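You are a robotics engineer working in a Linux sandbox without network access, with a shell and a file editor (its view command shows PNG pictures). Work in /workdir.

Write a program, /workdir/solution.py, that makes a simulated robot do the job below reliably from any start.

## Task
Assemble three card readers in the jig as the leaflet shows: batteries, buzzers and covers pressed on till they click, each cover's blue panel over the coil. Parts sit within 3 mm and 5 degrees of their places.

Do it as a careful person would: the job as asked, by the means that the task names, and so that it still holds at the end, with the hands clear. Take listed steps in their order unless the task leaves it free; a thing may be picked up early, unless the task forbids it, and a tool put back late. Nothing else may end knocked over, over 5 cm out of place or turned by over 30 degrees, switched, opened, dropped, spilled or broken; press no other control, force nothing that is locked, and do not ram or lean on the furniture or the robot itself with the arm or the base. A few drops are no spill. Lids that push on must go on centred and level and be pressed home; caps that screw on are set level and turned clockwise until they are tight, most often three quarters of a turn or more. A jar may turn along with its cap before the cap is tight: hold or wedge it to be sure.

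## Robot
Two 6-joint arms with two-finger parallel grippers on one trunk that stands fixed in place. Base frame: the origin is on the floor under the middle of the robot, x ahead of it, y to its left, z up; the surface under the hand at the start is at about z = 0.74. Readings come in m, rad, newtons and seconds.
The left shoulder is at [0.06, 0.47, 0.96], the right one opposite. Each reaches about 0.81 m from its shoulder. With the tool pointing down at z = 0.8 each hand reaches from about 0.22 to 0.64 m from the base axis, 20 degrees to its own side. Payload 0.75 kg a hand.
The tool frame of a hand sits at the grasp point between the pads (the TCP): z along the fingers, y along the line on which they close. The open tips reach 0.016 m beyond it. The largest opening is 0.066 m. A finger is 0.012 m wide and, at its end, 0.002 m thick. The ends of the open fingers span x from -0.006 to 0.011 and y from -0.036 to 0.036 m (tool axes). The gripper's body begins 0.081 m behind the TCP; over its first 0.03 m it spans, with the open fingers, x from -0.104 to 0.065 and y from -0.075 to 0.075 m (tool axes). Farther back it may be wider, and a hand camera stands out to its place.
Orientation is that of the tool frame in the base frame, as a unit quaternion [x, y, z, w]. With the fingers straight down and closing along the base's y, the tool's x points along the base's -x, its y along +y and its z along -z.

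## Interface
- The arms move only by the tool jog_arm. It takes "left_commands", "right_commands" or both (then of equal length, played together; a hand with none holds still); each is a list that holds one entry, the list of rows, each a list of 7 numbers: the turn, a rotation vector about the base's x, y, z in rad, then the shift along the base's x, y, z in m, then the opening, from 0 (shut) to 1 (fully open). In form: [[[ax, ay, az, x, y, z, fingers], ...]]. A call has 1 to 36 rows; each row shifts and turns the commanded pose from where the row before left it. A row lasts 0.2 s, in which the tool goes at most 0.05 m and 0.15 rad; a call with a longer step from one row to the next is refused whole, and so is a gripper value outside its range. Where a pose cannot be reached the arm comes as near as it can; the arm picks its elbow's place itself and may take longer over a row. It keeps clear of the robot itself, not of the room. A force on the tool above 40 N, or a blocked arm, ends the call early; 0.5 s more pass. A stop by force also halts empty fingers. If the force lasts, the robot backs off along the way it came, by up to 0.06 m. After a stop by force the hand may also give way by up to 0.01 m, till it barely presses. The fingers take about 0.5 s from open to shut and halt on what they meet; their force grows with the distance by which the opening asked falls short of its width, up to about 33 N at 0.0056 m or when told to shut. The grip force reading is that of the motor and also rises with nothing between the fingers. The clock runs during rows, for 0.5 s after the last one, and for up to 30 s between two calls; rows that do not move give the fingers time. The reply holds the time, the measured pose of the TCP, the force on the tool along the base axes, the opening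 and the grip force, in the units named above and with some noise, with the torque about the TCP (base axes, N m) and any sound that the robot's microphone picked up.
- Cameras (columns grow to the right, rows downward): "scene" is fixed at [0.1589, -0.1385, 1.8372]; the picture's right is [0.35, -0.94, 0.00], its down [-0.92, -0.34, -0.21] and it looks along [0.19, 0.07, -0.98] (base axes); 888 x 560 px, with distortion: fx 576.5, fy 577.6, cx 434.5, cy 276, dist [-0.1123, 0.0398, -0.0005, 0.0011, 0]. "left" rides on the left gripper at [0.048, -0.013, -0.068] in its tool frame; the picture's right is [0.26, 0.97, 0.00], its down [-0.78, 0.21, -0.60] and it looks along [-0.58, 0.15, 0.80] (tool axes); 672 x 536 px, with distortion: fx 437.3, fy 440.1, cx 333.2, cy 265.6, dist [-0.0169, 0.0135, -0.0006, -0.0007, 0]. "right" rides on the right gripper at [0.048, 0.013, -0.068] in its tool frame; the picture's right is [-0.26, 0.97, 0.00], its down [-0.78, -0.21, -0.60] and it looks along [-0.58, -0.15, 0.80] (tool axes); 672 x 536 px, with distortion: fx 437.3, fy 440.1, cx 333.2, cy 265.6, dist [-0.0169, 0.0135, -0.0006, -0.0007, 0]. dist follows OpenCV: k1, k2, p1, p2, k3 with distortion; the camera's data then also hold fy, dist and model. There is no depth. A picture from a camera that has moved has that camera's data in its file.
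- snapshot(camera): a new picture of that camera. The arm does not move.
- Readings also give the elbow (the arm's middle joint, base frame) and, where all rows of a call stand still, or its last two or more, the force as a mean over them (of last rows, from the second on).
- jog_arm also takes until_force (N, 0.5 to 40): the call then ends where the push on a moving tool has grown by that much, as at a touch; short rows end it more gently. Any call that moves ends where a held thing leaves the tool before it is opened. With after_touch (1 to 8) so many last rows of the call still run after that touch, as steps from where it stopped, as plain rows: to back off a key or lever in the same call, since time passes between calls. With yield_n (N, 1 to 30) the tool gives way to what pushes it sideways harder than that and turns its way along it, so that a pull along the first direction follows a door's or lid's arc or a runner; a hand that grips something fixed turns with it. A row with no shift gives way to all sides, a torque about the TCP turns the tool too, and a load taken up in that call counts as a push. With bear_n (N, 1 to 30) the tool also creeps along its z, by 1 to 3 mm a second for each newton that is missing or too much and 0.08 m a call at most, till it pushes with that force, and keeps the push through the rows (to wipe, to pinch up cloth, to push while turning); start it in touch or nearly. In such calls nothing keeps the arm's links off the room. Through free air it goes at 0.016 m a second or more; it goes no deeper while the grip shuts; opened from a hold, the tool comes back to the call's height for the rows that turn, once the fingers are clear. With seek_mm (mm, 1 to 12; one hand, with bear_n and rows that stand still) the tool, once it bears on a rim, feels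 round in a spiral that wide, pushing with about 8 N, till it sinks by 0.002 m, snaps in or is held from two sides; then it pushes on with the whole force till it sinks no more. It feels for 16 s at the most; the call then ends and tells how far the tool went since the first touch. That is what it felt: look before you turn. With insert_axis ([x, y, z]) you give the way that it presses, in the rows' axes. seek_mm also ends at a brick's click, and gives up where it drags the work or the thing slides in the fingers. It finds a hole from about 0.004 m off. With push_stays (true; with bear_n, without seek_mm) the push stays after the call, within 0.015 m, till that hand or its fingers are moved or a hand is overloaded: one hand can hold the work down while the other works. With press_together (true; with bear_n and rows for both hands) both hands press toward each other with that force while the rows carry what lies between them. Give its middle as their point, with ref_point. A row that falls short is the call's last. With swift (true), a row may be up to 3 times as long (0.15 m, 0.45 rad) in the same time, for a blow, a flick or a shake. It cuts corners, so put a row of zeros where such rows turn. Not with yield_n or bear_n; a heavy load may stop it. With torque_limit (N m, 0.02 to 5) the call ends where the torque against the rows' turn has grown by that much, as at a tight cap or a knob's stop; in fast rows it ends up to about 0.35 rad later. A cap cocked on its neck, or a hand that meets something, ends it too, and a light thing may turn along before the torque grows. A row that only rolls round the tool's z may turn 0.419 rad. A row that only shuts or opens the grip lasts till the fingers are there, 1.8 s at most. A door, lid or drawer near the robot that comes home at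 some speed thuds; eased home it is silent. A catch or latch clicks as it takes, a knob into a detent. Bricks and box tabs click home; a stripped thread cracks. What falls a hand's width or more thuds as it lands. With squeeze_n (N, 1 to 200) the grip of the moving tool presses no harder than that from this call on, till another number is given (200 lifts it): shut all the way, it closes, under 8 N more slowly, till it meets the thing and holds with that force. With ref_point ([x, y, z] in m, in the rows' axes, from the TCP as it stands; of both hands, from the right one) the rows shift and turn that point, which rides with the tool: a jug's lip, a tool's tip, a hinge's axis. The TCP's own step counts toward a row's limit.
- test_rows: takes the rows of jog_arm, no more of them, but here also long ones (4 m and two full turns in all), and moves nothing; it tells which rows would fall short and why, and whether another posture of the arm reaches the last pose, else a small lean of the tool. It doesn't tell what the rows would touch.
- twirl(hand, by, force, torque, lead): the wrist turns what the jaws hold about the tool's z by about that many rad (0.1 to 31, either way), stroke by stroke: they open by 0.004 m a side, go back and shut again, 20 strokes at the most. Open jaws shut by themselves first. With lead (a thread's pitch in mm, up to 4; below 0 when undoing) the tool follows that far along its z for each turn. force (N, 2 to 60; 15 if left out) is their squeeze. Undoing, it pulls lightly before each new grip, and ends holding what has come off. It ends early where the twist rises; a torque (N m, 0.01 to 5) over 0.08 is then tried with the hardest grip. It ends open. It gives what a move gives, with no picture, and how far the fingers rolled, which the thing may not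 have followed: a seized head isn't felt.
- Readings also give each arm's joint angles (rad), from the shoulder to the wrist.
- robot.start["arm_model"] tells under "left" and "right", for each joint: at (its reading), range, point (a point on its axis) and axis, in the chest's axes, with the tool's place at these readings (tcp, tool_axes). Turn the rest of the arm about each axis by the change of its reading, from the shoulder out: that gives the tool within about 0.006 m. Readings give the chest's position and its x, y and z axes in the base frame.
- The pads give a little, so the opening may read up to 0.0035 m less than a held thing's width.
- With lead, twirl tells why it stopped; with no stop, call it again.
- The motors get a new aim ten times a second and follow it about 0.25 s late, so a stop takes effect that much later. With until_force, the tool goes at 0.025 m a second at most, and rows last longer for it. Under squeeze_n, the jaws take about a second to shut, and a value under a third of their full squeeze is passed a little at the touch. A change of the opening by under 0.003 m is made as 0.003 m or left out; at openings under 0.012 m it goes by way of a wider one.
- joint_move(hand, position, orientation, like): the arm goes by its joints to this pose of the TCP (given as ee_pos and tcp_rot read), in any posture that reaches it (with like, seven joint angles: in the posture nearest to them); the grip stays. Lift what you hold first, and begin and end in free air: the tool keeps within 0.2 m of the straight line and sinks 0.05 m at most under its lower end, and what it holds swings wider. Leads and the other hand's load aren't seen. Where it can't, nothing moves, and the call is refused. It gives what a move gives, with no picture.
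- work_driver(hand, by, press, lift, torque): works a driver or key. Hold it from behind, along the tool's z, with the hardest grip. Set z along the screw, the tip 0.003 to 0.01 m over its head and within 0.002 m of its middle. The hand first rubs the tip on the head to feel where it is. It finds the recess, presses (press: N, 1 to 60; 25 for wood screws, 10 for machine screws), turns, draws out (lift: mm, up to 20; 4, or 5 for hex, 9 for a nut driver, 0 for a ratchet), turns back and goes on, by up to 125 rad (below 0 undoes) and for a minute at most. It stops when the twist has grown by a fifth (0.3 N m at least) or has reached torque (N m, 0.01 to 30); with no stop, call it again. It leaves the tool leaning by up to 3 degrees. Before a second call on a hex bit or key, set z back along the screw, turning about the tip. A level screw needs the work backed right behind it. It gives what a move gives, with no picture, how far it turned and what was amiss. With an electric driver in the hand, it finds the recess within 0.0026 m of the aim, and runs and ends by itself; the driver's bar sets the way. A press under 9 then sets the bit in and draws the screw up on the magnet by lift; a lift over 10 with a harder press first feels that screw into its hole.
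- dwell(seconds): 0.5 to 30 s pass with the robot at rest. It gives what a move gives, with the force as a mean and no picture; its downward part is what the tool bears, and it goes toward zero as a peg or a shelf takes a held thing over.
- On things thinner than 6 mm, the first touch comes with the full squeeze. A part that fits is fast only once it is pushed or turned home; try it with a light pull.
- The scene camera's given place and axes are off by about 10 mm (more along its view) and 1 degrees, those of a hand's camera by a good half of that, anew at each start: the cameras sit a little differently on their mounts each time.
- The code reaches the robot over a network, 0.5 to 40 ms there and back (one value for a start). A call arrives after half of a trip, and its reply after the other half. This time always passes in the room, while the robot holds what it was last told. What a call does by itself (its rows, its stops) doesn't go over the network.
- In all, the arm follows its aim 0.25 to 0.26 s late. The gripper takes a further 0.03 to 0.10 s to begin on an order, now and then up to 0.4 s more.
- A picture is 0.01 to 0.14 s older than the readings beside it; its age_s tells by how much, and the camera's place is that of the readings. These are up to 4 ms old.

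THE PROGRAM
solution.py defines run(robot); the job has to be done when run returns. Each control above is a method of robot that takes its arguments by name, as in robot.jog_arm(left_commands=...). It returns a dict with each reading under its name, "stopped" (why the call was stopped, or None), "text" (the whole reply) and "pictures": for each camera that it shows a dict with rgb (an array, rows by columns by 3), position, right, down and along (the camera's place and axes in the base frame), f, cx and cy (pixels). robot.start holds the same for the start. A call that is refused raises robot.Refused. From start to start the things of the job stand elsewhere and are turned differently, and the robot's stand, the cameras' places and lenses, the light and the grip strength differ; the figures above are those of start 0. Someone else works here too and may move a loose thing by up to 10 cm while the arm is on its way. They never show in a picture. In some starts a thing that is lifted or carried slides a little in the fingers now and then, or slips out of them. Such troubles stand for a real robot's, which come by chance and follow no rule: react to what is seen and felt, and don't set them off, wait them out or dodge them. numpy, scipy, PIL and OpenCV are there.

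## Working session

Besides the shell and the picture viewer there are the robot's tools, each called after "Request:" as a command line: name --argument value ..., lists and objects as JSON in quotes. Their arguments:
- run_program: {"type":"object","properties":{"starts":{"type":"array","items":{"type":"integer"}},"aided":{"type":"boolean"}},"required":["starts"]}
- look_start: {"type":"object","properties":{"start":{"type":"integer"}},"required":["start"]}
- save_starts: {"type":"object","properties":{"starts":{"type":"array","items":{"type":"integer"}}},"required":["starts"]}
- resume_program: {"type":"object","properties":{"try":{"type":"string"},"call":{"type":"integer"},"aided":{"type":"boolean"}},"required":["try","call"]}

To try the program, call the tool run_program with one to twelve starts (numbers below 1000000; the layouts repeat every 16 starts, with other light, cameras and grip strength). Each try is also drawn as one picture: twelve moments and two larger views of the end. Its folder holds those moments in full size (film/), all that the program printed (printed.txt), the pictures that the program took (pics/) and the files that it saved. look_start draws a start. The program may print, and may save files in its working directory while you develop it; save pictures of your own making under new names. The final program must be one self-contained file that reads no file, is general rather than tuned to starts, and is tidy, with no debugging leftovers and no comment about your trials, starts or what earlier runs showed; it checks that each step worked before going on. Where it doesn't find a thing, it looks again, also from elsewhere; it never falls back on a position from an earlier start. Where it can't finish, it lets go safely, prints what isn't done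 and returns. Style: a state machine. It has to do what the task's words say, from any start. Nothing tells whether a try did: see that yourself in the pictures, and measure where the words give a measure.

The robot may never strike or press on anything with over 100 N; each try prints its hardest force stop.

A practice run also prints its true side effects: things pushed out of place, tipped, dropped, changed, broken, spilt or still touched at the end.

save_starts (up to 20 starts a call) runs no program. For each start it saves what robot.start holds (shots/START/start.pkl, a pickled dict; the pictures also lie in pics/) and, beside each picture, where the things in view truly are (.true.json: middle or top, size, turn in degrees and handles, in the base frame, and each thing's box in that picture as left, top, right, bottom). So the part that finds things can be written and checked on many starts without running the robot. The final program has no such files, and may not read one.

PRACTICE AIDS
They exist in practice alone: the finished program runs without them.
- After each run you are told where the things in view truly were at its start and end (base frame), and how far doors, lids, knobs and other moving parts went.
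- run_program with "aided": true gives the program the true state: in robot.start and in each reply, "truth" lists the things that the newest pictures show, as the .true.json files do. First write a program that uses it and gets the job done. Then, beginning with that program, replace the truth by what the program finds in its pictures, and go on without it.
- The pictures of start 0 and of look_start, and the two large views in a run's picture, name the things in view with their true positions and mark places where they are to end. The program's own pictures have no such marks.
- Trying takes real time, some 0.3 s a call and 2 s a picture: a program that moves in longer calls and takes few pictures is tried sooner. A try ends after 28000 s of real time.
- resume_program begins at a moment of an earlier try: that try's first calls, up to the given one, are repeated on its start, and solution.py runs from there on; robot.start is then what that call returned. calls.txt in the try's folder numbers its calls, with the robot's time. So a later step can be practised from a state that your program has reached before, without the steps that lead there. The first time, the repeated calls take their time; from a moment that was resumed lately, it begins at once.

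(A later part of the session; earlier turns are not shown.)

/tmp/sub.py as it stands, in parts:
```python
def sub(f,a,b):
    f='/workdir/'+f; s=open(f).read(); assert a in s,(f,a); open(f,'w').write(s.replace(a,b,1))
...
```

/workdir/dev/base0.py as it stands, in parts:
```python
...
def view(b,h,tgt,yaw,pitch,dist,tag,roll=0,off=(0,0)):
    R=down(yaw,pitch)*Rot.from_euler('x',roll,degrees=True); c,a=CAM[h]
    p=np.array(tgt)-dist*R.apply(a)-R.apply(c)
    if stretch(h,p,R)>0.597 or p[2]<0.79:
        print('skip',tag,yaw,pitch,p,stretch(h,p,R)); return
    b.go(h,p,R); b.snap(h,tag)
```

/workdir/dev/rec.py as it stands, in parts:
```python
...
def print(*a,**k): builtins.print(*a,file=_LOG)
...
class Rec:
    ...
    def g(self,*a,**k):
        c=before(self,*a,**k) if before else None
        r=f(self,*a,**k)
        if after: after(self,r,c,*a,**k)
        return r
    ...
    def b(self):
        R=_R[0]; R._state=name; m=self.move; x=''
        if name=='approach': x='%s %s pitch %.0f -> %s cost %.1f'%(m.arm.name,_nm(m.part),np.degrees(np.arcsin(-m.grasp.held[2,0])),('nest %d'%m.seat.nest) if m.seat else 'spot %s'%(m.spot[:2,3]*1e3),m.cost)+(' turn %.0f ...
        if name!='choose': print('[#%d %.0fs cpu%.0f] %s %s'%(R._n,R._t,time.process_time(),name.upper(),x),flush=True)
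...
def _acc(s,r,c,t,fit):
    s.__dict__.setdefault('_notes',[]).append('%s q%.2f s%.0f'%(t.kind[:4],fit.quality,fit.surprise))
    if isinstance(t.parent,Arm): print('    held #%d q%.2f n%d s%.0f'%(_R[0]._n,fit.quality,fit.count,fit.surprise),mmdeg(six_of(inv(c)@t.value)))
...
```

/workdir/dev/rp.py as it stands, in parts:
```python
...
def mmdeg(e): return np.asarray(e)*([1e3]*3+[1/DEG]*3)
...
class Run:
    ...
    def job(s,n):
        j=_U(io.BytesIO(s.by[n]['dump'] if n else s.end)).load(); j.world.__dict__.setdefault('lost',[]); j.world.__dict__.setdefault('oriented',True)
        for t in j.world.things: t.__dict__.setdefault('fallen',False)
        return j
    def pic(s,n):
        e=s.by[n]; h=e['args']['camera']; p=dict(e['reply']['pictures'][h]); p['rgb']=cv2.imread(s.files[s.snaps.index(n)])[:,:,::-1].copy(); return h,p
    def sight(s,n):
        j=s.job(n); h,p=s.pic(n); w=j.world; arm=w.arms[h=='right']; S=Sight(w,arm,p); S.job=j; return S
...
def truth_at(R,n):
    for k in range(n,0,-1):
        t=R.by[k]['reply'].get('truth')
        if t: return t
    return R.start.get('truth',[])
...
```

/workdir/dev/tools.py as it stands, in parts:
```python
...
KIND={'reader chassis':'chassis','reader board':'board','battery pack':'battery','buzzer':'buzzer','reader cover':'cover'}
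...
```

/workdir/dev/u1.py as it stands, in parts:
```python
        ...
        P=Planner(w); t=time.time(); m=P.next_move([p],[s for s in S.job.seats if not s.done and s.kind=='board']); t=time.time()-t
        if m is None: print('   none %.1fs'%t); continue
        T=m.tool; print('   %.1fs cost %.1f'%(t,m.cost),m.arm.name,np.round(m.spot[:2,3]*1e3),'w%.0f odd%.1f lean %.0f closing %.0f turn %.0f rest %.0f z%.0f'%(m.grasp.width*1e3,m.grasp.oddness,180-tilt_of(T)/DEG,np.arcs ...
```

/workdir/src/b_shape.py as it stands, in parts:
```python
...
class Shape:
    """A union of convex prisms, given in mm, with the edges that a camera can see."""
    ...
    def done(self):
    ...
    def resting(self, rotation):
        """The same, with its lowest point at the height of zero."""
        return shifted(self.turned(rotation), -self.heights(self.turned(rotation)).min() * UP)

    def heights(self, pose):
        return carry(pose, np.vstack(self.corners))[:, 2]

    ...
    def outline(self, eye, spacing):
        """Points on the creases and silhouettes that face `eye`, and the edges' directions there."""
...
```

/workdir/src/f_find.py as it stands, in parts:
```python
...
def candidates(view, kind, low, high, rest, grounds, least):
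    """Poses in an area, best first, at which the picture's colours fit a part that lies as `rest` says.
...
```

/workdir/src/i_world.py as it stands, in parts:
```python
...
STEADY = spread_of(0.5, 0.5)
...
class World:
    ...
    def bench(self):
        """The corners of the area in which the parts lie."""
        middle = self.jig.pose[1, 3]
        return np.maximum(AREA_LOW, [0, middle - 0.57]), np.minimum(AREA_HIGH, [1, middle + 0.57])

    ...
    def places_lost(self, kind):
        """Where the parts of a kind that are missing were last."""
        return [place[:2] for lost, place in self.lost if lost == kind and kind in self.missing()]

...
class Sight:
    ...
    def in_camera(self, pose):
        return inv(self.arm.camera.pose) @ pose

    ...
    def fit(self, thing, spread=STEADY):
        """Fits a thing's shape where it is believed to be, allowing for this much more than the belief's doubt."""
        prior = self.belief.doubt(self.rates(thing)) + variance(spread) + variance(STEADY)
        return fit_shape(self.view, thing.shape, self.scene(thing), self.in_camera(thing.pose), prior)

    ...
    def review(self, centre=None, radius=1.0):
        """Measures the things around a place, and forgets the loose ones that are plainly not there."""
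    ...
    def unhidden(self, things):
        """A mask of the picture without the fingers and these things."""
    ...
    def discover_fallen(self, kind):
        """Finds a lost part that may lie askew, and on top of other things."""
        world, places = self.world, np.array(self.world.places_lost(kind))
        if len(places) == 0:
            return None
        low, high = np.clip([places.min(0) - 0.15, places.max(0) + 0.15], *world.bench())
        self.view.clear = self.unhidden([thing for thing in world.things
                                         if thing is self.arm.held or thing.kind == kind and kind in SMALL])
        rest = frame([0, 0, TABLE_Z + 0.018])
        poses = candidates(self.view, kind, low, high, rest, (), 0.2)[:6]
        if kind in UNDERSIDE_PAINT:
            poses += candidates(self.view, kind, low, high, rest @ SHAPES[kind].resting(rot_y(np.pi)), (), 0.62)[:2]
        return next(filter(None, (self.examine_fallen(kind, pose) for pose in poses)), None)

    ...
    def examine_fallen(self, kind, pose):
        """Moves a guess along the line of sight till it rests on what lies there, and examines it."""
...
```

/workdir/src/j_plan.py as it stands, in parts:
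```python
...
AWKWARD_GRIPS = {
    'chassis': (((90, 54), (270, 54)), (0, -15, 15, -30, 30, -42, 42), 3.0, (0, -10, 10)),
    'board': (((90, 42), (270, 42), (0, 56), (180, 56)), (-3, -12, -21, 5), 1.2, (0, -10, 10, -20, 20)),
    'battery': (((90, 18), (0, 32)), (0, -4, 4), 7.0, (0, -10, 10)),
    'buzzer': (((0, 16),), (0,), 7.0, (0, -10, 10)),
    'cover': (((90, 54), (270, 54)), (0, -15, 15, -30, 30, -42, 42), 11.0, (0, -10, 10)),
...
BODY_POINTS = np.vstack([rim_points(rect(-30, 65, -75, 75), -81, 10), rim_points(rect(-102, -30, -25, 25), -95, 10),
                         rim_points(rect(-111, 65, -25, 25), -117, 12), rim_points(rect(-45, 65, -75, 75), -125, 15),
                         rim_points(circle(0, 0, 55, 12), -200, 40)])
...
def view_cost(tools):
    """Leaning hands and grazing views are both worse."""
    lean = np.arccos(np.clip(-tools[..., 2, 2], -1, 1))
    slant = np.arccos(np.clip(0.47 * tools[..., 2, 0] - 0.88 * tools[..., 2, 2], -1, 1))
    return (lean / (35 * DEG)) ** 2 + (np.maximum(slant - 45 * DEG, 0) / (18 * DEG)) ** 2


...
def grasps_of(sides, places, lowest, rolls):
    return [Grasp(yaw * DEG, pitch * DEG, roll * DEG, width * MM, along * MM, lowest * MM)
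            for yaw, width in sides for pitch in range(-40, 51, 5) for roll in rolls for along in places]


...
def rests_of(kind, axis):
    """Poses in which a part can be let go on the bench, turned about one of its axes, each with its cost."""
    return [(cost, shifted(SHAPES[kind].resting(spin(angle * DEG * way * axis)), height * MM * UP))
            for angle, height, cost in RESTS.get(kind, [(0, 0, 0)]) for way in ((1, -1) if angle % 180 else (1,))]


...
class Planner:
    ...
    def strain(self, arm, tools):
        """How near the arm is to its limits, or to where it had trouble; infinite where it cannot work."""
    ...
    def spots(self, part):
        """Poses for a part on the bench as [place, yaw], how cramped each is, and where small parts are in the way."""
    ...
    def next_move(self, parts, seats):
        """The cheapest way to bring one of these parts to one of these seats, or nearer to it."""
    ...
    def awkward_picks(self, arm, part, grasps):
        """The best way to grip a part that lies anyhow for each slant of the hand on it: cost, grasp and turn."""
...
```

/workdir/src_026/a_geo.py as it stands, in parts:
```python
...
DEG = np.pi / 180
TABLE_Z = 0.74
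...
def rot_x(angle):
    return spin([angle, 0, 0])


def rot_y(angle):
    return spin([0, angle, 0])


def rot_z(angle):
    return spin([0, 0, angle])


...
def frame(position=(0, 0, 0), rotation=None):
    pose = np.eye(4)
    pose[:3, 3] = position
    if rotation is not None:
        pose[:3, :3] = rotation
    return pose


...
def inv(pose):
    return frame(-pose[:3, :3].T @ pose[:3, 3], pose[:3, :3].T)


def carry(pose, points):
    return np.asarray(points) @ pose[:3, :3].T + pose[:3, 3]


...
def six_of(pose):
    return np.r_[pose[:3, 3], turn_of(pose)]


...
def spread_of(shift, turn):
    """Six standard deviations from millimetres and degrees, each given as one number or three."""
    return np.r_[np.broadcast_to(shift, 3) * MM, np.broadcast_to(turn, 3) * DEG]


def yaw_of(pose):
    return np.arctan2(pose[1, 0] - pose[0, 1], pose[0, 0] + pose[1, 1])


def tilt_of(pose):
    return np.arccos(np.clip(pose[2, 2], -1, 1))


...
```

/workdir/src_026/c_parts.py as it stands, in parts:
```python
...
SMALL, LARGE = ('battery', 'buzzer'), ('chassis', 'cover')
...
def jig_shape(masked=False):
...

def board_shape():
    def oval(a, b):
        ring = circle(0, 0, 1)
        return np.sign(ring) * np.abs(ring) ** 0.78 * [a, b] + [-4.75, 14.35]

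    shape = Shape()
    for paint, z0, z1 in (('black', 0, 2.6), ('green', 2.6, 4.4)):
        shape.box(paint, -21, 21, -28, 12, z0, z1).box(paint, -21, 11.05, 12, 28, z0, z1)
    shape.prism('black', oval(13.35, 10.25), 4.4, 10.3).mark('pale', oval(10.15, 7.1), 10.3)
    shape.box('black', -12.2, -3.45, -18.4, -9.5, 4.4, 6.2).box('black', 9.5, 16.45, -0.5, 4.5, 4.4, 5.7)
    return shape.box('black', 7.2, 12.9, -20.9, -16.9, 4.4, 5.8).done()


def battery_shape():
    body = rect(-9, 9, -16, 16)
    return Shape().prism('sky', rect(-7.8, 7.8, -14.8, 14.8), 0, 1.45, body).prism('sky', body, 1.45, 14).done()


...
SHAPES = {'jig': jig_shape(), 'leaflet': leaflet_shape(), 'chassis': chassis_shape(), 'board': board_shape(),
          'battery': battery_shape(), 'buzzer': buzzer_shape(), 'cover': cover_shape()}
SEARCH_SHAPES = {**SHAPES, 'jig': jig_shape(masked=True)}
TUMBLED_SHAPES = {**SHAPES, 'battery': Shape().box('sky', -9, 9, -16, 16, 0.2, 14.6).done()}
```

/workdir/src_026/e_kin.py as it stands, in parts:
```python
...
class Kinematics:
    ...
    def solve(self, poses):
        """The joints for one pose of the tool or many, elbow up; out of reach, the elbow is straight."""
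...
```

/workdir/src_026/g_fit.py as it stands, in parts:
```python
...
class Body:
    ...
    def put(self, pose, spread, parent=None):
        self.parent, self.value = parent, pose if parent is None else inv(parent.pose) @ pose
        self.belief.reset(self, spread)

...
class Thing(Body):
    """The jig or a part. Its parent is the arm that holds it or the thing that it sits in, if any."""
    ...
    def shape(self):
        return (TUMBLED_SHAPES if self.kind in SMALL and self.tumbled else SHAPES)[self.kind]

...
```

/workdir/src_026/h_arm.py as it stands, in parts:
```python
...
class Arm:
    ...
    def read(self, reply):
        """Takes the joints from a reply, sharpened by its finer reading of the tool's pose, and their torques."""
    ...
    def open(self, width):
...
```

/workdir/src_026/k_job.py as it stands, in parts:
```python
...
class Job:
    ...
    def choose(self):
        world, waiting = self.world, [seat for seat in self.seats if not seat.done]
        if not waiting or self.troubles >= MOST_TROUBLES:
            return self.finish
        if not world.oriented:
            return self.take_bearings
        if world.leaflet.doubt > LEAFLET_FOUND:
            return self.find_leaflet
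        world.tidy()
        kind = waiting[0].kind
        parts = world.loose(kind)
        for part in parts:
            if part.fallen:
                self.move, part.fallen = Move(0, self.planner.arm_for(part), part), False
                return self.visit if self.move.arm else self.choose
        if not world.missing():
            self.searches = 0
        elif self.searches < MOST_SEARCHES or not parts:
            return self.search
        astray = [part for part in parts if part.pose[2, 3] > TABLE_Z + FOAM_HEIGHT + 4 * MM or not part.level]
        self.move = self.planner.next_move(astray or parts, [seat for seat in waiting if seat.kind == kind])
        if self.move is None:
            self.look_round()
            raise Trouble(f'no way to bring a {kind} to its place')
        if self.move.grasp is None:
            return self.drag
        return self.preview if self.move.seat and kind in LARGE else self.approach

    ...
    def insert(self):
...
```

View /workdir/v/z9.png

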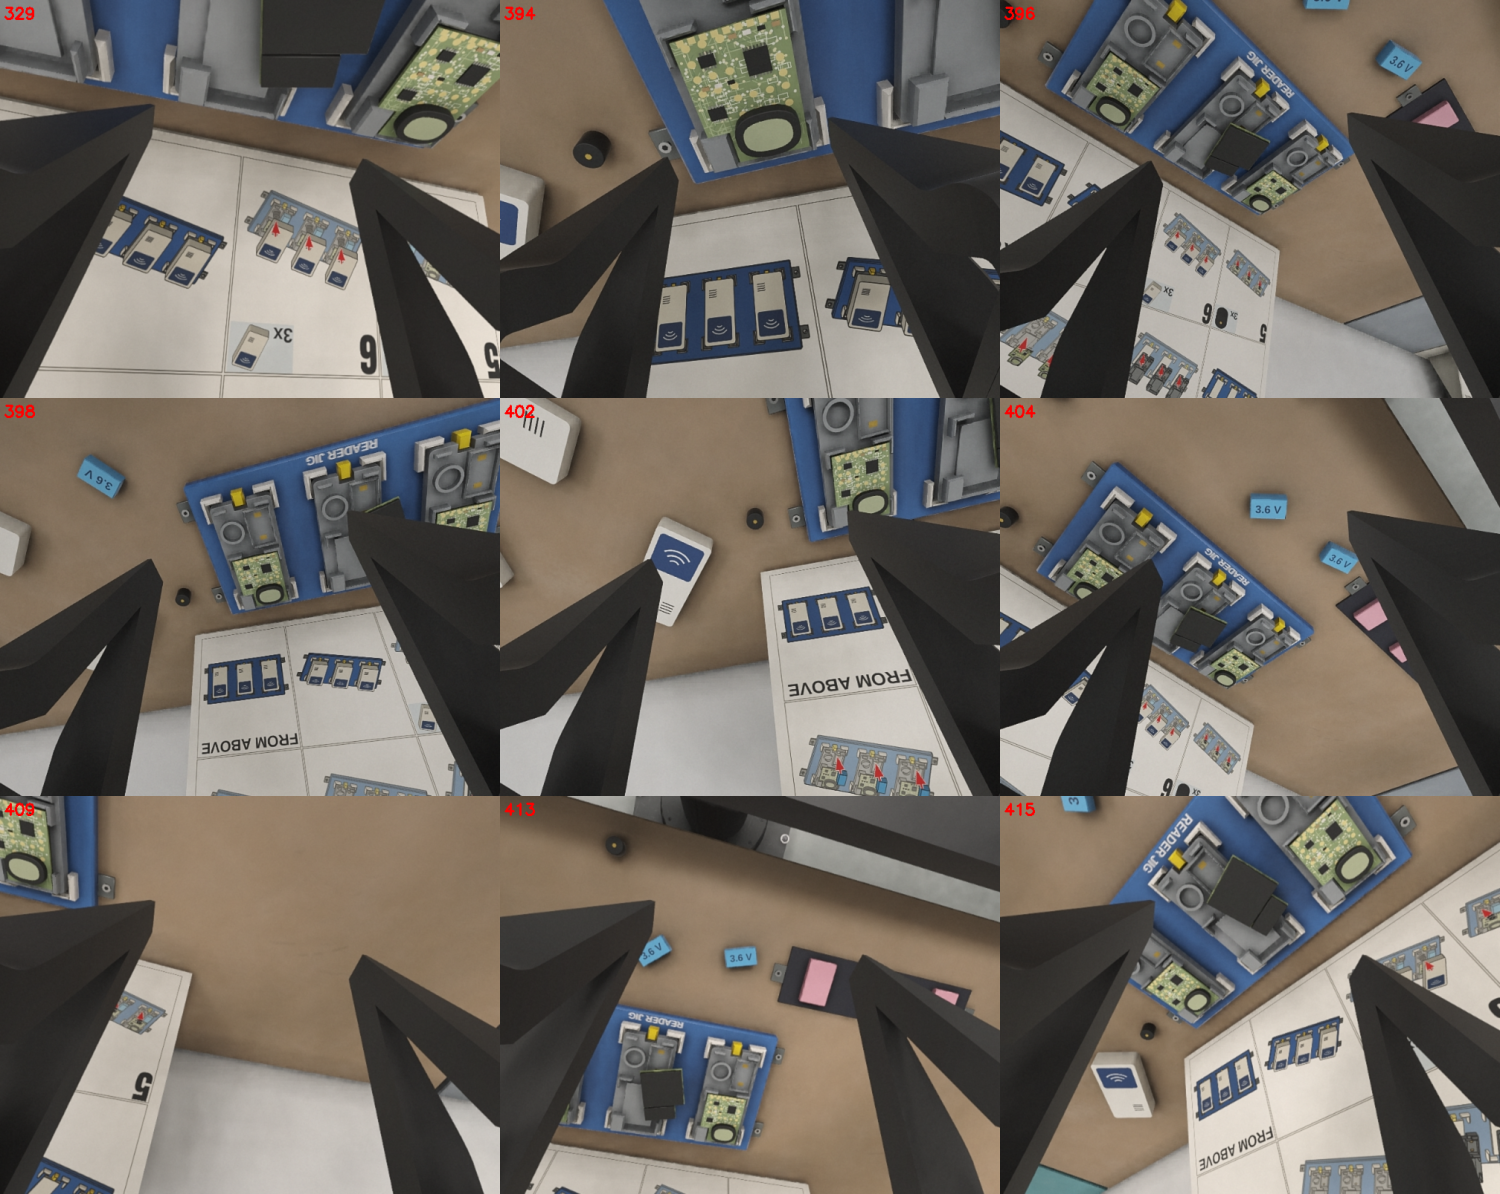

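```bash
cd /workdir; export OMP_NUM_THREADS=1 OPENBLAS_NUM_THREADS=1; cat > /tmp/u3.py <<'EOF'
exec(open('/workdir/dev/rp.py').read())
R=Run('024_start138'); ims=[]
print([t for t in truth_at(R,415) if KIND.get(t['name'])=='board'])
for n,box in ((329,(300,0,560,160)),(415,(250,50,430,220)),(413,(150,330,290,470))):
    im=R.pic(n)[1]['rgb'][box[1]:box[3],box[0]:box[2],::-1]
    im=(255*(im/255.)**0.6).astype(np.uint8); ims.append(cv2.resize(im,None,fx=700/im.shape[1],fy=700/im.shape[1],interpolation=cv2.INTER_CUBIC))
H=max(i.shape[0] for i in ims); cv2.imwrite('/workdir/v/z9.png',np.hstack([np.pad(i,((0,H-i.shape[0]),(0,0),(0,0))) for i in ims]))
EOF
python3 /tmp/u3.py
```

```text
[{'name': 'reader board', 'centre': [0.481, -0.079, 0.774], 'size': [0.042, 0.056, 0.01], 'yaw': -90.0, 'tilt': 0, 'foot_top_z': [0.769, 0.779]}, {'name': 'reader board', 'centre': [0.48, 0.1, 0.774], 'size': [0.042, 0.056, 0.01], 'yaw': -90.0, 'tilt': 0, 'foot_top_z': [0.769, 0.779]}, {'name': 'reader board', 'centre': [0.459, 0.033, 0.775], 'size': [0.042, 0.056, 0.01], 'yaw': 105.0, 'tilt': 179, 'foot_top_z': [0.769, 0.781]}]
```

View /workdir/v/z9.png

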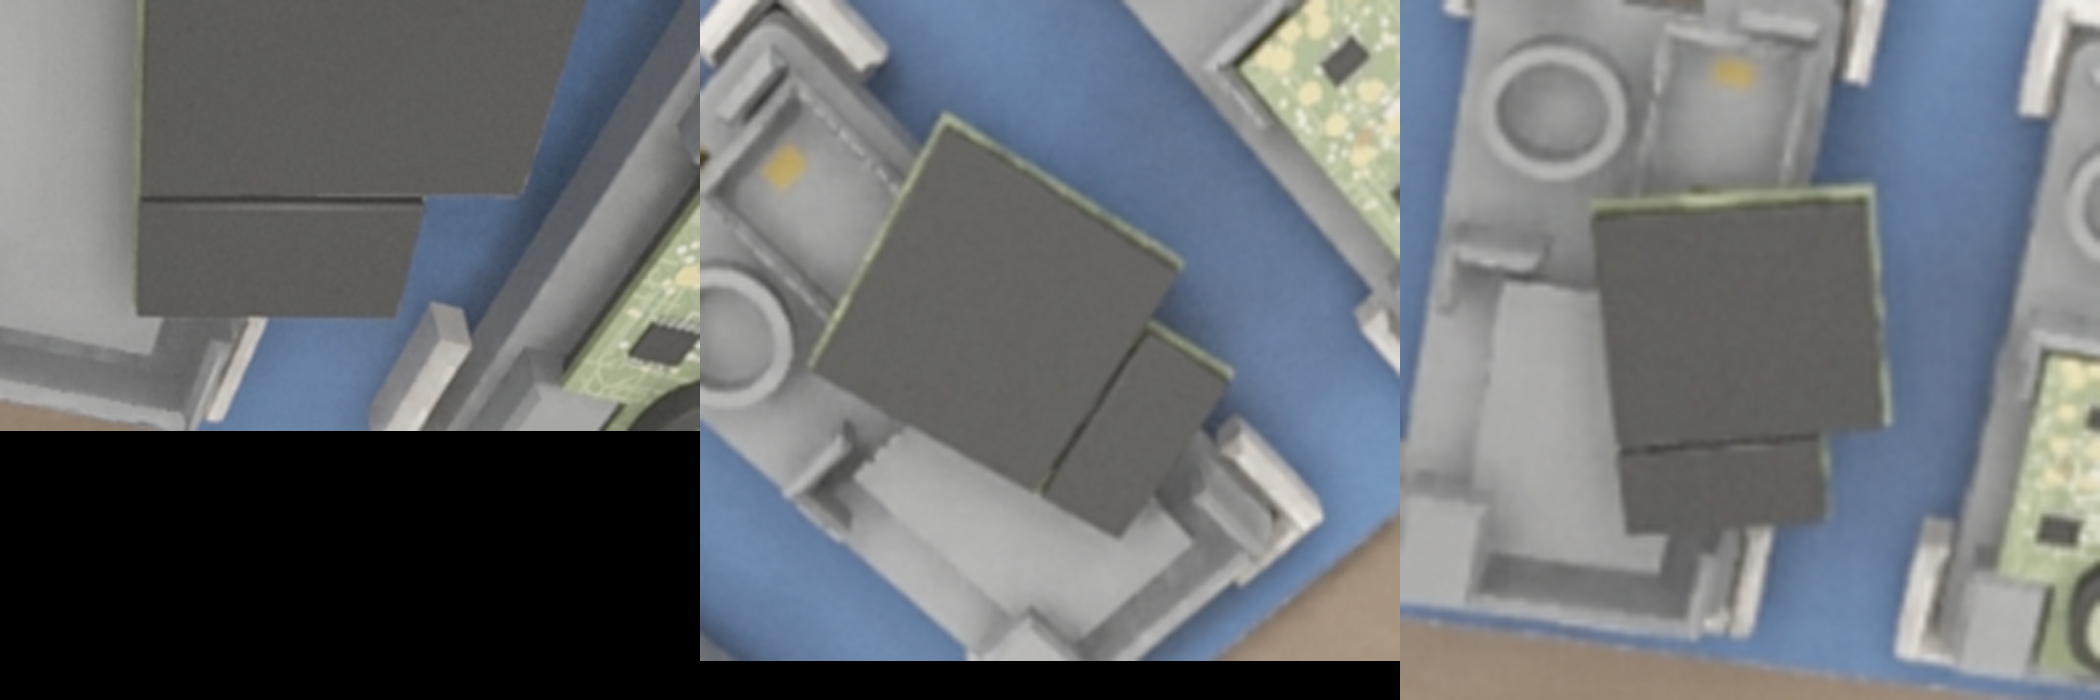

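```bash
cd /workdir; export OMP_NUM_THREADS=1 OPENBLAS_NUM_THREADS=1; cat > /tmp/u4.py <<'EOF'
exec(open('/workdir/dev/rp.py').read())
src=open('/workdir/src/c_parts.py').read(); a=src.index('def board_shape'); b=src.index('def battery_shape')
def make(i,z):
    s=src[a:b].replace("""    for paint, z0, z1 in (('black', 0, 2.6), ('green', 2.6, 4.4)):
        shape.box(paint, -21, 21, -28, 12, z0, z1).box(paint, -21, 11.05, 12, 28, z0, z1)
""",f"""    for paint, z0, z1, i in (('black', 0, {z}, {i}), ('green', {z}, 4.4, 0)):
        shape.box(paint, -21+i, 21-i, -28+i, 12-i, z0, z1).box(paint, -21+i, 11.05-i, 12+i, 28-i, z0, z1)
"""); g=dict(globals()); exec(s,g); return g['board_shape']()
V={'old':make(0,2.6),'0.5/2.6':make(0.5,2.6),'0.5/2.9':make(0.5,2.9),'0.8/2.9':make(0.8,2.9)}
res={k:[] for k in V}
for name in ('026_start160','026_start163','026_start168'):
    R=Run(name)
    for n in R.snaps:
        if R.by[n]['state'] not in('approach','grip','insert'): continue
        j=R.job(n)
        if not j.move or j.move.part.kind!='board': continue
        S=R.sight(n); p=S.job.move.part
        for k,sh in V.items():
            SHAPES['board']=sh; f=S.fit(p,spread_of(2,1.5))
            if f: res[k].append((f.quality,f.count,*mmdeg(six_of(inv(S.in_camera(p.pose))@f.pose))))
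for k in V: print(k,len(res[k]),np.round(np.mean(res[k],0),3),np.round(np.std(res[k],0),2))
R=Run('024_start138')
for k,sh in V.items():
    SHAPES['board']=SEARCH_SHAPES['board']=sh; o=[]
    for n in (329,396,404,413,415):
        S=R.sight(n); w=S.world; S.review(); S.view.clear=S.unhidden([])
        pl=np.array(w.places_lost('board')); low,high=np.clip([pl.min(0)-0.15,pl.max(0)+0.15],*w.bench())
        rest=frame([0,0,TABLE_Z+0.018])@sh.resting(rot_y(np.pi))
        for p in candidates(S.view,'board',low,high,rest,(),0.4)[:1]:
            t=S.examine_fallen('board',p)
            if t: o.append('%s q%.2f'%(np.round(t.middle*1e3),S.fit(t).quality))
    print(k,o)
EOF
python3 /tmp/u4.py
```

```text
old 57 [  0.804 506.158   0.012  -0.011  -0.177  -0.171  -0.294   0.011] [ 0.1  96.51  0.21  0.46  0.96  0.36  0.64  0.17]
0.5/2.6 57 [  0.833 443.123   0.003  -0.018  -0.116  -0.118  -0.273   0.014] [ 0.08 82.41  0.21  0.45  0.97  0.37  0.62  0.18]
0.5/2.9 57 [  0.837 443.649   0.006  -0.022  -0.115  -0.087  -0.282   0.004] [ 0.08 82.02  0.2   0.47  0.97  0.38  0.6   0.18]
0.8/2.9 57 [  0.841 439.07    0.005  -0.021  -0.075  -0.083  -0.277   0.006] [ 0.08 81.34  0.21  0.47  0.97  0.37  0.61  0.18]
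old ['[463.  33. 771.] q0.90', '[465.  36. 768.] q0.72', '[467.  35. 767.] q0.76', '[467.  32. 766.] q0.87', '[463.  30. 768.] q0.80']
0.5/2.6 ['[462.  32. 773.] q0.68', '[460.  31. 776.] q0.63', '[458.  32. 779.] q0.71', '[462.  31. 772.] q0.58']
0.5/2.9 ['[462.  32. 773.] q0.66', '[462.  32. 774.] q0.62', '[458.  32. 779.] q0.69']
0.8/2.9 ['[461.  32. 775.] q0.65', '[457.  32. 780.] q0.70', '[461.  32. 774.] q0.66']
```

```bash
cd /workdir; export OMP_NUM_THREADS=1 OPENBLAS_NUM_THREADS=1; sed -i 's/11.05-i, 12+i, 28-i/11.05-i, 12-i, 28-i/; s/^V=.*/V={"0.4\/2.8":make(0.4,2.8),"0.6\/2.8":make(0.6,2.8),"0.8\/2.8":make(0.8,2.8)}/' /tmp/u4.py; python3 /tmp/u4.py
```

```text
0.4/2.8 57 [  0.833 446.368   0.004  -0.017  -0.126  -0.102  -0.28    0.01 ] [ 0.08 86.49  0.2   0.47  0.98  0.38  0.61  0.18]
0.6/2.8 57 [  0.835 445.474   0.003  -0.004  -0.087  -0.09   -0.27    0.003] [ 0.08 82.48  0.21  0.47  0.98  0.37  0.6   0.18]
0.8/2.8 57 [  0.836 442.158   0.001  -0.002  -0.06   -0.085  -0.268   0.004] [ 0.09 83.88  0.21  0.49  0.99  0.37  0.62  0.18]
0.4/2.8 ['[464.  34. 771.] q0.71', '[465.  34. 771.] q0.67', '[464.  32. 771.] q0.76']
0.6/2.8 ['[457.  32. 780.] q0.67', '[462.  32. 773.] q0.66']
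0.8/2.8 ['[461.  32. 775.] q0.64', '[457.  32. 781.] q0.67', '[461.  32. 773.] q0.75']
```

```bash
cd /workdir; export OMP_NUM_THREADS=1 OPENBLAS_NUM_THREADS=1; sed -i "s/('green', {z}, 4.4, 0)/('green', {z}, 4.4, {i})/; s/for name in (.*/for name in ('026_start160',):/" /tmp/u4.py; python3 /tmp/u4.py
```

```text
0.4/2.8 21 [  0.781 498.714   0.071   0.184   0.939  -0.301  -0.144   0.077] [  0.08 108.75   0.25   0.53   0.69   0.52   0.98   0.25]
0.6/2.8 21 [  0.677 500.524   0.085   0.206   1.398  -0.564   0.084   0.102] [  0.07 102.87   0.33   0.68   0.74   0.77   1.19   0.27]
0.8/2.8 21 [  0.592 499.524   0.12    0.185   1.792  -0.919   0.367   0.102] [  0.05 102.09   0.42   0.84   0.96   1.08   1.18   0.35]
0.4/2.8 ['[462.  32. 773.] q0.90', '[464.  34. 771.] q0.66', '[463.  33. 772.] q0.74', '[463.  32. 772.] q0.85', '[462.  31. 771.] q0.76']
0.6/2.8 ['[461.  32. 774.] q0.89', '[462.  32. 774.] q0.66', '[462.  32. 774.] q0.77', '[461.  32. 776.] q0.84', '[462.  32. 773.] q0.78']
0.8/2.8 ['[461.  32. 775.] q0.89', '[461.  31. 776.] q0.67', '[460.  31. 777.] q0.75', '[459.  32. 778.] q0.83', '[461.  32. 775.] q0.77']
```

```bash
cd /workdir; export OMP_NUM_THREADS=1 OPENBLAS_NUM_THREADS=1; cat > /tmp/e.py <<'EOF'
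import sys; sys.path.insert(0,'/workdir/dev')
from sub import *
sub('src/c_parts.py',"def board_shape():","def board_shape(rim=0.0):")
sub('src/c_parts.py',"""    for paint, z0, z1 in (('black', 0, 2.6), ('green', 2.6, 4.4)):
        shape.box(paint, -21, 21, -28, 12, z0, z1).box(paint, -21, 11.05, 12, 28, z0, z1)
""","""    for paint, z0, z1, cut in (('black', 0, 2.8, 0.7), ('green', 2.8, 4.4, rim)):
        shape.box(paint, cut - 21, 21 - cut, cut - 28, 12 - cut, z0, z1)
        shape.box(paint, cut - 21, 11.05 - cut, 12 - cut, 28 - cut, z0, z1)
""")
sub('src/c_parts.py',"""SEARCH_SHAPES = {**SHAPES, 'jig': jig_shape(masked=True)}
TUMBLED_SHAPES = {**SHAPES, 'battery': Shape().box('sky', -9, 9, -16, 16, 0.2, 14.6).done()}
""","""
# The jig is searched for with whatever lies in its nests, and a part that has fallen over by its plain outline.
SEARCH_SHAPES = {**SHAPES, 'jig': jig_shape(masked=True)}
TUMBLED_SHAPES = {**SHAPES, 'battery': Shape().box('sky', -9, 9, -16, 16, 0.2, 14.6).done(), 'board': board_shape(0.7)}
""")
sub('src/g_fit.py',"(TUMBLED_SHAPES if self.kind in SMALL and self.tumbled else SHAPES)","(TUMBLED_SHAPES if self.tumbled else SHAPES)")
sub('src/i_world.py',"(), 0.62)[:2]","(), 0.38)[:3]")
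EOF
python3 /tmp/e.py; python3 dev/lint.py | head -3; sed -i 's/print(.   %.1fs cost %.1f.%(t,m.cost),m.arm.name,np.round(m.spot\[:2,3\]\*1e3)/m.spot is not None and &/' dev/u1.py; PLAN=1 python3 dev/u1.py 024_start138 329 445 | grep -v none
```

```text
once: ['__str__']
attrs never read: set()
no docstring: ['jig_shape', 'chassis_shape', 'board_shape', 'Planner', 'prism', 'done', '__init__', '__init__', '__init__', '__init__', '__init__', '__init__', 'run', 'choose', 'drag', 'approach', 'grip', 'bring', 'put_aside', 'set_down', 'insert', 'inspect', 'press']
329 [461.  32. 775.] tilt 179 yaw 104 q0.89 n70 (np.float64(0.4732824427480916), np.float64(0.9141661315775846)) [([0.459, 0.033, 0.775], 105.0, 179)]
   5.7s cost 56.9 left [310. -90.] w56 odd0.0 lean 14 closing -1 turn 180 rest 180 z0 end lean 15
396 [461.  32. 775.] tilt 179 yaw 104 q0.67 n122 (np.float64(1.0), np.float64(0.8892332498685896)) [([0.459, 0.033, 0.775], 105.0, 179)]
   5.6s cost 56.7 left [320. -80.] w56 odd0.0 lean 9 closing 1 turn 180 rest 180 z0 end lean 10
404 [461.  31. 776.] tilt 179 yaw 104 q0.78 n110 (np.float64(1.0), np.float64(0.8726917792226064)) [([0.459, 0.033, 0.775], 105.0, 179)]
   5.6s cost 56.8 left [330. -80.] w56 odd0.0 lean 15 closing 1 turn 180 rest 180 z0 end lean 15
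413 [460.  32. 776.] tilt 178 yaw 105 q0.84 n104 (np.float64(1.0), np.float64(0.8443331300707845)) [([0.459, 0.033, 0.775], 105.0, 179)]
   5.6s cost 56.6 left [310. -70.] w56 odd0.1 lean 9 closing -2 turn 180 rest 180 z0 end lean 10
415 [462.  32. 775.] tilt 178 yaw 105 q0.78 n143 (np.float64(1.0), np.float64(0.7857286794795638)) [([0.459, 0.033, 0.775], 105.0, 179)]
   6.4s cost 56.6 left [320. -70.] w56 odd0.0 lean 8 closing 0 turn 180 rest 180 z0 end lean 10
435 [459.  35. 780.] tilt 176 yaw 104 q0.64 n90 (np.float64(0.898876404494382), np.float64(0.9032802539877594)) [([0.459, 0.033, 0.775], 105.0, 179)]
   6.2s cost 56.7 left [260.  30.] w56 odd0.1 lean 6 closing -1 turn 180 rest 180 z0 end lean 10
441 [461.  32. 775.] tilt 178 yaw 104 q0.74 n144 (np.float64(1.0), np.float64(0.783218633562613)) [([0.459, 0.033, 0.775], 105.0, 179)]
   6.4s cost 56.7 left [330. -70.] w56 odd0.0 lean 9 closing 1 turn 180 rest 180 z0 end lean 10
```

```bash
cd /workdir; export OMP_NUM_THREADS=1 OPENBLAS_NUM_THREADS=1; cat > dev/u5.py <<'EOF'
exec(open('/workdir/dev/rp.py').read())
R=Run('024_start138'); g=np.random.default_rng(int(sys.argv[1]))
for k in range(int(sys.argv[2])):
    j=R.job(441); w=j.world; P=Planner(w); sh=SHAPES['board']
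    p=Thing(w.belief,'board',frame([0.3,-0.08,TABLE_Z]),STEADY); poses,c,b=P.spots(p); ok=np.isfinite(c)&(sum(b.values())==0)&(np.abs(poses[...,1,3])<0.35)&(poses[...,0,3]<0.45)
    spot=poses[ok][g.integers(ok.sum())]; tilt=g.choice([0,9])
    p.put(spot@sh.resting(rot_y(np.pi)@rot_x(-tilt*DEG)),STEADY); w.things.append(p)
    t=time.time(); m=P.next_move([p],[s for s in j.seats if not s.done and s.kind=='board']); t=time.time()-t
    print(np.round(spot[:2,3]*1e3),round(yaw_of(spot)/DEG),tilt,'low end y %.0f'%(1e3*np.vstack(sh.corners)[sh.heights(p.pose).argmin()][1]),end=' ')
    if m is None: print('   none %.1fs'%t); continue
    T=m.tool; E=m.spot@m.rest@m.turn@m.grasp.held
    print('%.1fs cost %.1f'%(t,m.cost),m.arm.name,np.round(m.spot[:2,3]*1e3),'w%.0f odd%.1f lean %.0f closing %.0f rest %.0f z%.0f'%(m.grasp.width*1e3,m.grasp.oddness,180-tilt_of(T)/DEG,np.arcsin(T[2,1])/DEG,tilt_of(m.rest)/DEG,1e3*p.shape.heights(m.rest).min()), 'end lean %.0f'%(180-tilt_of(E)/DEG),np.round(m.arm.solve(T),1),np.round(m.arm.solve(E),1))
EOF
python3 dev/u5.py 0 12
```

```text
[250. 270.] 180 9 low end y 4 4.7s cost 57.8 left [260.   0.] w56 odd4.0 lean 10 closing -1 rest 180 z0 end lean 10 [-0.8  0.3  2.3 -0.1  0.7  2.5] [-1.1  0.9  1.2 -0.1  1.2  2.3]
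[ 290. -110.] 60 0 low end y 14 6.1s cost 56.6 right [320. -80.] w42 odd0.0 lean 10 closing 0 rest 180 z0 end lean 10 [0.9 0.6 1.8 0.2 0.8 1.2] [0.9 0.7 1.5 0.2 1.  1. ]
[ 250. -180.] 105 0 low end y 14 4.8s cost 56.6 right [320. -70.] w42 odd0.0 lean 10 closing -0 rest 180 z0 end lean 10 [ 0.9  0.5  2.   0.1  0.8 -2.6] [ 1.1  0.7  1.6 -0.2  0.8  1.5]
[ 320. -250.] 60 0 low end y 14 5.5s cost 56.5 right [310. -80.] w42 odd0.0 lean 0 closing 0 rest 180 z0 end lean 0 [ 0.7  0.4  2.1 -0.   0.6  1.2] [ 1.   0.7  1.6 -0.   0.9  1.5]
[ 420. -230.] 30 9 low end y 4 5.2s cost 56.5 right [310. -80.] w42 odd0.0 lean 4 closing -0 rest 180 z0 end lean 5 [ 0.6  0.6  1.8  0.1  0.8 -1.6] [1.  0.7 1.6 0.1 0.9 1.1]
[270.   0.] 165 9 low end y 4 5.6s cost 57.8 right [330. -90.] w56 odd4.0 lean 10 closing -1 rest 180 z0 end lean 10 [ 1.1  0.8  1.3  0.2  1.  -1.9] [ 0.9  0.6  1.7  0.2  0.7 -0.8]
[ 260. -110.] -75 9 low end y 4 5.1s cost 56.9 right [320. -80.] w42 odd0.0 lean 11 closing 0 rest 180 z0 end lean 20 [ 1.   0.6  1.7  0.2  0.9 -2.5] [ 0.9  0.6  1.8  0.5  0.6 -1.4]
[410. 330.] -120 9 low end y 4 5.4s cost 56.6 left [310. -70.] w42 odd0.0 lean 1 closing -0 rest 180 z0 end lean 10 [-0.4  0.5  2.   0.   0.7  0.1] [-1.1  1.   0.9 -0.1  1.1 -2.4]
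[280. -50.] 15 9 low end y 4 6.0s cost 57.1 right [300. -70.] w42 odd0.6 lean 14 closing -0 rest 180 z0 end lean 5 [ 1.   0.6  1.8  0.3  0.6 -1.1] [ 1.1  0.7  1.7 -0.1  0.8  1.1]
[280. -90.] 90 9 low end y 4 6.0s cost 56.5 right [320. -80.] w42 odd0.0 lean 4 closing -0 rest 180 z0 end lean 5 [1.  0.7 1.7 0.1 0.9 0.9] [ 1.   0.7  1.6 -0.1  0.9  1.6]
[ 440. -200.] -90 9 low end y 4 5.5s cost 56.4 right [310. -70.] w42 odd0.0 lean 4 closing -0 rest 180 z0 end lean 5 [ 0.6  0.7  1.6 -0.1  0.8  0.7] [1.  0.7 1.5 0.1 1.  0.9]
[260.  30.] 75 0 low end y 14 5.4s cost 56.6 right [330. -70.] w42 odd0.0 lean 10 closing -0 rest 180 z0 end lean 10 [ 1.1  0.9  1.1  0.2  1.1 -1.9] [ 1.   0.7  1.6 -0.2  0.7  0.9]
```

```bash
cd /workdir; export OMP_NUM_THREADS=1 OPENBLAS_NUM_THREADS=1; cat > /tmp/u6.py <<'EOF'
exec(open('/workdir/dev/rp.py').read())
R=Run('024_start138'); j=R.job(441); w=j.world; P=Planner(w); sh=SHAPES['board']
p=Thing(w.belief,'board',frame([0.32,-0.08,TABLE_Z],rot_z(60*DEG))@sh.resting(rot_y(np.pi)),STEADY)
poses,c,b=P.spots(p); w.things.append(p); poses=poses[np.isfinite(c)&(sum(b.values())==0)]; print(len(poses))
grasps=grasps_of(*AWKWARD_GRIPS['board'])
for arm in w.arms:
  for cost,grasp,turn in P.awkward_picks(arm,p,grasps):
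    pitch=np.degrees(np.arcsin(-grasp.held[2,0]))
    if abs(pitch)<34: continue
    o=[]
    for more,rest in rests_of('board',(turn@grasp.held)[:3,1]):
        E=rest@turn@grasp.held
        if 5<more<30 and E[2,2]<0.3:
            st=P.strain(arm,poses@E); o.append('%.0f/%.0f lean%.0f v%.0f gap%.0f s%.1f'%(tilt_of(rest)/DEG,1e3*sh.heights(rest).min(),180-tilt_of(E)/DEG,view_cost(E),1e3*carry(E,BODY_POINTS)[:,2].min(),st.min()))
    print(arm.name,'c%.1f pitch %.0f w%.0f'%(cost,pitch,grasp.width*1e3),o)
EOF
python3 /tmp/u6.py
```

```text
41550
left c1.0 pitch -35 w56 ['50/20 lean95 v26 gap-33 s0.2', '62/8 lean83 v19 gap-19 s0.0', '62/20 lean83 v19 gap-7 s0.0', '50/40 lean95 v26 gap-13 s0.0']
left c2.0 pitch 35 w56 ['50/20 lean95 v9 gap-85 s0.0', '62/8 lean83 v6 gap-67 s0.0', '62/20 lean83 v6 gap-55 s0.0', '50/40 lean95 v9 gap-65 s0.0']
left c2.6 pitch -40 w56 ['50/20 lean90 v23 gap-21 s0.0', '62/8 lean78 v16 gap-10 s0.0', '62/20 lean78 v16 gap2 s0.0', '50/40 lean90 v23 gap-1 s0.0']
left c3.0 pitch 40 w56 ['50/20 lean90 v8 gap-74 s0.0', '62/8 lean78 v5 gap-54 s0.0', '62/20 lean78 v5 gap-42 s0.0', '50/40 lean90 v8 gap-54 s0.0']
left c5.4 pitch 45 w56 ['50/20 lean85 v6 gap-62 s0.0', '62/8 lean73 v4 gap-41 s0.0', '62/20 lean73 v4 gap-29 s0.0', '50/40 lean85 v6 gap-42 s0.0']
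left c6.7 pitch 35 w42 ['50/20 lean95 v9 gap-98 s0.0', '62/8 lean83 v6 gap-82 s0.0', '62/20 lean83 v6 gap-70 s0.0', '50/40 lean95 v9 gap-78 s0.0']
right c1.0 pitch -35 w42 ['50/20 lean95 v26 gap-27 s0.0', '62/8 lean83 v19 gap-13 s0.0', '62/20 lean83 v19 gap-1 s0.0', '50/40 lean95 v26 gap-7 s0.0']
right c1.3 pitch -40 w42 ['50/20 lean90 v23 gap-15 s0.0', '62/8 lean78 v16 gap-4 s0.0', '62/20 lean78 v16 gap8 s0.0', '50/40 lean90 v23 gap5 s0.0']
right c2.0 pitch 35 w42 ['50/20 lean95 v9 gap-79 s0.0', '62/8 lean83 v6 gap-61 s0.0', '62/20 lean83 v6 gap-49 s0.0', '50/40 lean95 v9 gap-59 s0.0']
right c4.3 pitch 40 w42 ['50/20 lean90 v8 gap-68 s0.0', '62/8 lean78 v5 gap-48 s0.0', '62/20 lean78 v5 gap-36 s0.0', '50/40 lean90 v8 gap-48 s0.0']
right c5.4 pitch 45 w42 ['50/20 lean85 v6 gap-57 s0.0', '62/8 lean73 v4 gap-34 s0.0', '62/20 lean73 v4 gap-22 s0.0', '50/40 lean85 v6 gap-37 s0.0']
right c6.3 pitch 35 w42 ['50/20 lean95 v9 gap-98 s0.0', '62/8 lean83 v6 gap-82 s0.0', '62/20 lean83 v6 gap-70 s0.0', '50/40 lean95 v9 gap-78 s0.0']
right c7.0 pitch 35 w56 ['50/20 lean95 v9 gap-91 s0.0', '62/8 lean83 v6 gap-74 s0.0', '62/20 lean83 v6 gap-62 s0.0', '50/40 lean95 v9 gap-71 s0.0']
right c7.3 pitch 45 w56 ['50/20 lean85 v6 gap-80 s0.0', '62/8 lean73 v4 gap-62 s0.0', '62/20 lean73 v4 gap-50 s0.0', '50/40 lean85 v6 gap-60 s0.0']
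right c8.7 pitch -35 w56 ['50/20 lean95 v26 gap-31 s0.1', '62/8 lean83 v19 gap-17 s0.0', '62/20 lean83 v19 gap-5 s0.0', '50/40 lean95 v26 gap-11 s0.0']
right c8.8 pitch -40 w56 ['50/20 lean90 v23 gap-19 s0.0', '62/8 lean78 v16 gap-8 s0.0', '62/20 lean78 v16 gap4 s0.0', '50/40 lean90 v23 gap1 s0.0']
right c10.0 pitch 35 w56 ['50/20 lean95 v9 gap-83 s0.0', '62/8 lean83 v6 gap-65 s0.0', '62/20 lean83 v6 gap-53 s0.0', '50/40 lean95 v9 gap-63 s0.0']
right c10.8 pitch 40 w56 ['50/20 lean90 v8 gap-78 s0.0', '62/8 lean78 v5 gap-59 s0.0', '62/20 lean78 v5 gap-47 s0.0', '50/40 lean90 v8 gap-58 s0.0']
right c13.2 pitch 40 w42 ['50/20 lean90 v8 gap-87 s0.0', '62/8 lean78 v5 gap-69 s0.0', '62/20 lean78 v5 gap-57 s0.0', '50/40 lean90 v8 gap-67 s0.0']
```

```bash
cd /workdir; export OMP_NUM_THREADS=1 OPENBLAS_NUM_THREADS=1; sed -i "s/^RESTS\['board'\].*/RESTS['board'] = (0, 0, 0), (50, 35, 8), (62, 25, 9), (62, 35, 11), (62, 45, 14), (180, 0, 42)/" src/j_plan.py; python3 dev/u5.py 0 12;  PLAN=1 python3 dev/u1.py 024_start138 329 329
```

```text
[250. 270.] 180 9 low end y 4 4.1s cost 50.5 left [420. 250.] w56 odd0.0 lean 41 closing -9 rest 62 z35 end lean 78 [-0.5  0.6  2.  -0.4  1.2 -0.1] [-0.2  1.1  1.2 -0.9  1.9  2.5]
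[ 290. -110.] 60 0 low end y 14 4.0s cost 42.7 right [ 320. -100.] w42 odd4.6 lean 51 closing -10 rest 62 z35 end lean 68 [ 0.6  0.8  1.7  0.9  1.2 -2.7] [0.5 0.8 1.6 1.1 1.5 0.7]
[ 250. -180.] 105 0 low end y 14 3.9s cost 44.8 right [ 320. -130.] w42 odd0.0 lean 50 closing -0 rest 62 z45 end lean 68 [ 0.8  0.9  1.5  0.4  1.6 -2.8] [0.6 1.  1.1 0.8 1.9 0.7]
[ 320. -250.] 60 0 low end y 14 3.6s cost 39.8 right [ 290. -130.] w42 odd1.7 lean 50 closing -0 rest 62 z25 end lean 68 [ 0.3  0.8  1.7  0.6  1.4 -2.7] [0.5 0.9 1.5 0.9 1.6 0.6]
[ 420. -230.] 30 9 low end y 4 3.9s cost 41.9 right [ 290. -140.] w42 odd0.1 lean 41 closing -0 rest 62 z45 end lean 68 [ 0.9  0.8  1.6 -0.7  1.2  2.3] [0.6 0.9 1.3 0.8 1.8 0.6]
[270.   0.] 165 9 low end y 4 5.0s cost 52.1 left [460. 210.] w42 odd0.6 lean 44 closing 0 rest 62 z25 end lean 83 [-0.9  0.7  1.9 -1.5  0.6 -0.9] [-0.1  1.1  1.2 -1.2  1.8  2.4]
[ 260. -110.] -75 9 low end y 4 4.0s cost 42.2 right [260.  30.] w42 odd0.0 lean 41 closing -0 rest 62 z45 end lean 68 [ 0.9  0.9  1.3  0.4  1.5 -2.7] [0.8 0.8 1.7 1.6 1.1 0.7]
[410. 330.] -120 9 low end y 4 4.6s cost 44.8 left [260.  10.] w42 odd4.0 lean 42 closing 10 rest 62 z45 end lean 68 [-0.4  0.9  1.3  0.   1.7 -2.9] [-0.8  0.8  1.8 -1.5  1.1 -0.6]
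[280. -50.] 15 9 low end y 4 5.9s cost 52.5 right [ 320. -120.] w42 odd4.0 lean 32 closing 10 rest 62 z35 end lean 78 [ 1.2  1.1  0.8 -0.2  1.7 -0.7] [ 0.5  0.9  1.6  1.2  1.6 -2.6]
[280. -90.] 90 9 low end y 4 6.2s cost 53.8 right [310. -70.] w56 odd0.0 lean 41 closing -9 rest 62 z45 end lean 78 [0.8 0.6 2.1 1.6 0.6 0.9] [ 0.6  0.8  2.   1.8  1.3 -2.8]
[ 440. -200.] -90 9 low end y 4 5.3s cost 50.3 right [ 320. -130.] w56 odd0.0 lean 41 closing 9 rest 62 z35 end lean 78 [0.3 0.6 2.  1.4 0.6 0.6] [ 0.4  0.8  1.8  1.4  1.4 -2.7]
[260.  30.] 75 0 low end y 14 4.9s cost 45.5 left [ 300. -110.] w56 odd0.6 lean 50 closing -0 rest 62 z45 end lean 68 [-0.8  0.7  2.  -1.7  0.7  2.5] [-0.9  0.9  1.5 -1.7  0.9 -0.9]
329 [461.  32. 775.] tilt 179 yaw 104 q0.89 n70 (np.float64(0.4732824427480916), np.float64(0.9141661315775846)) [([0.459, 0.033, 0.775], 105.0, 179)]
   5.2s cost 44.0 right [ 300. -150.] w42 odd0.0 lean 49 closing 1 turn 180 rest 62 z45 end lean 68
```

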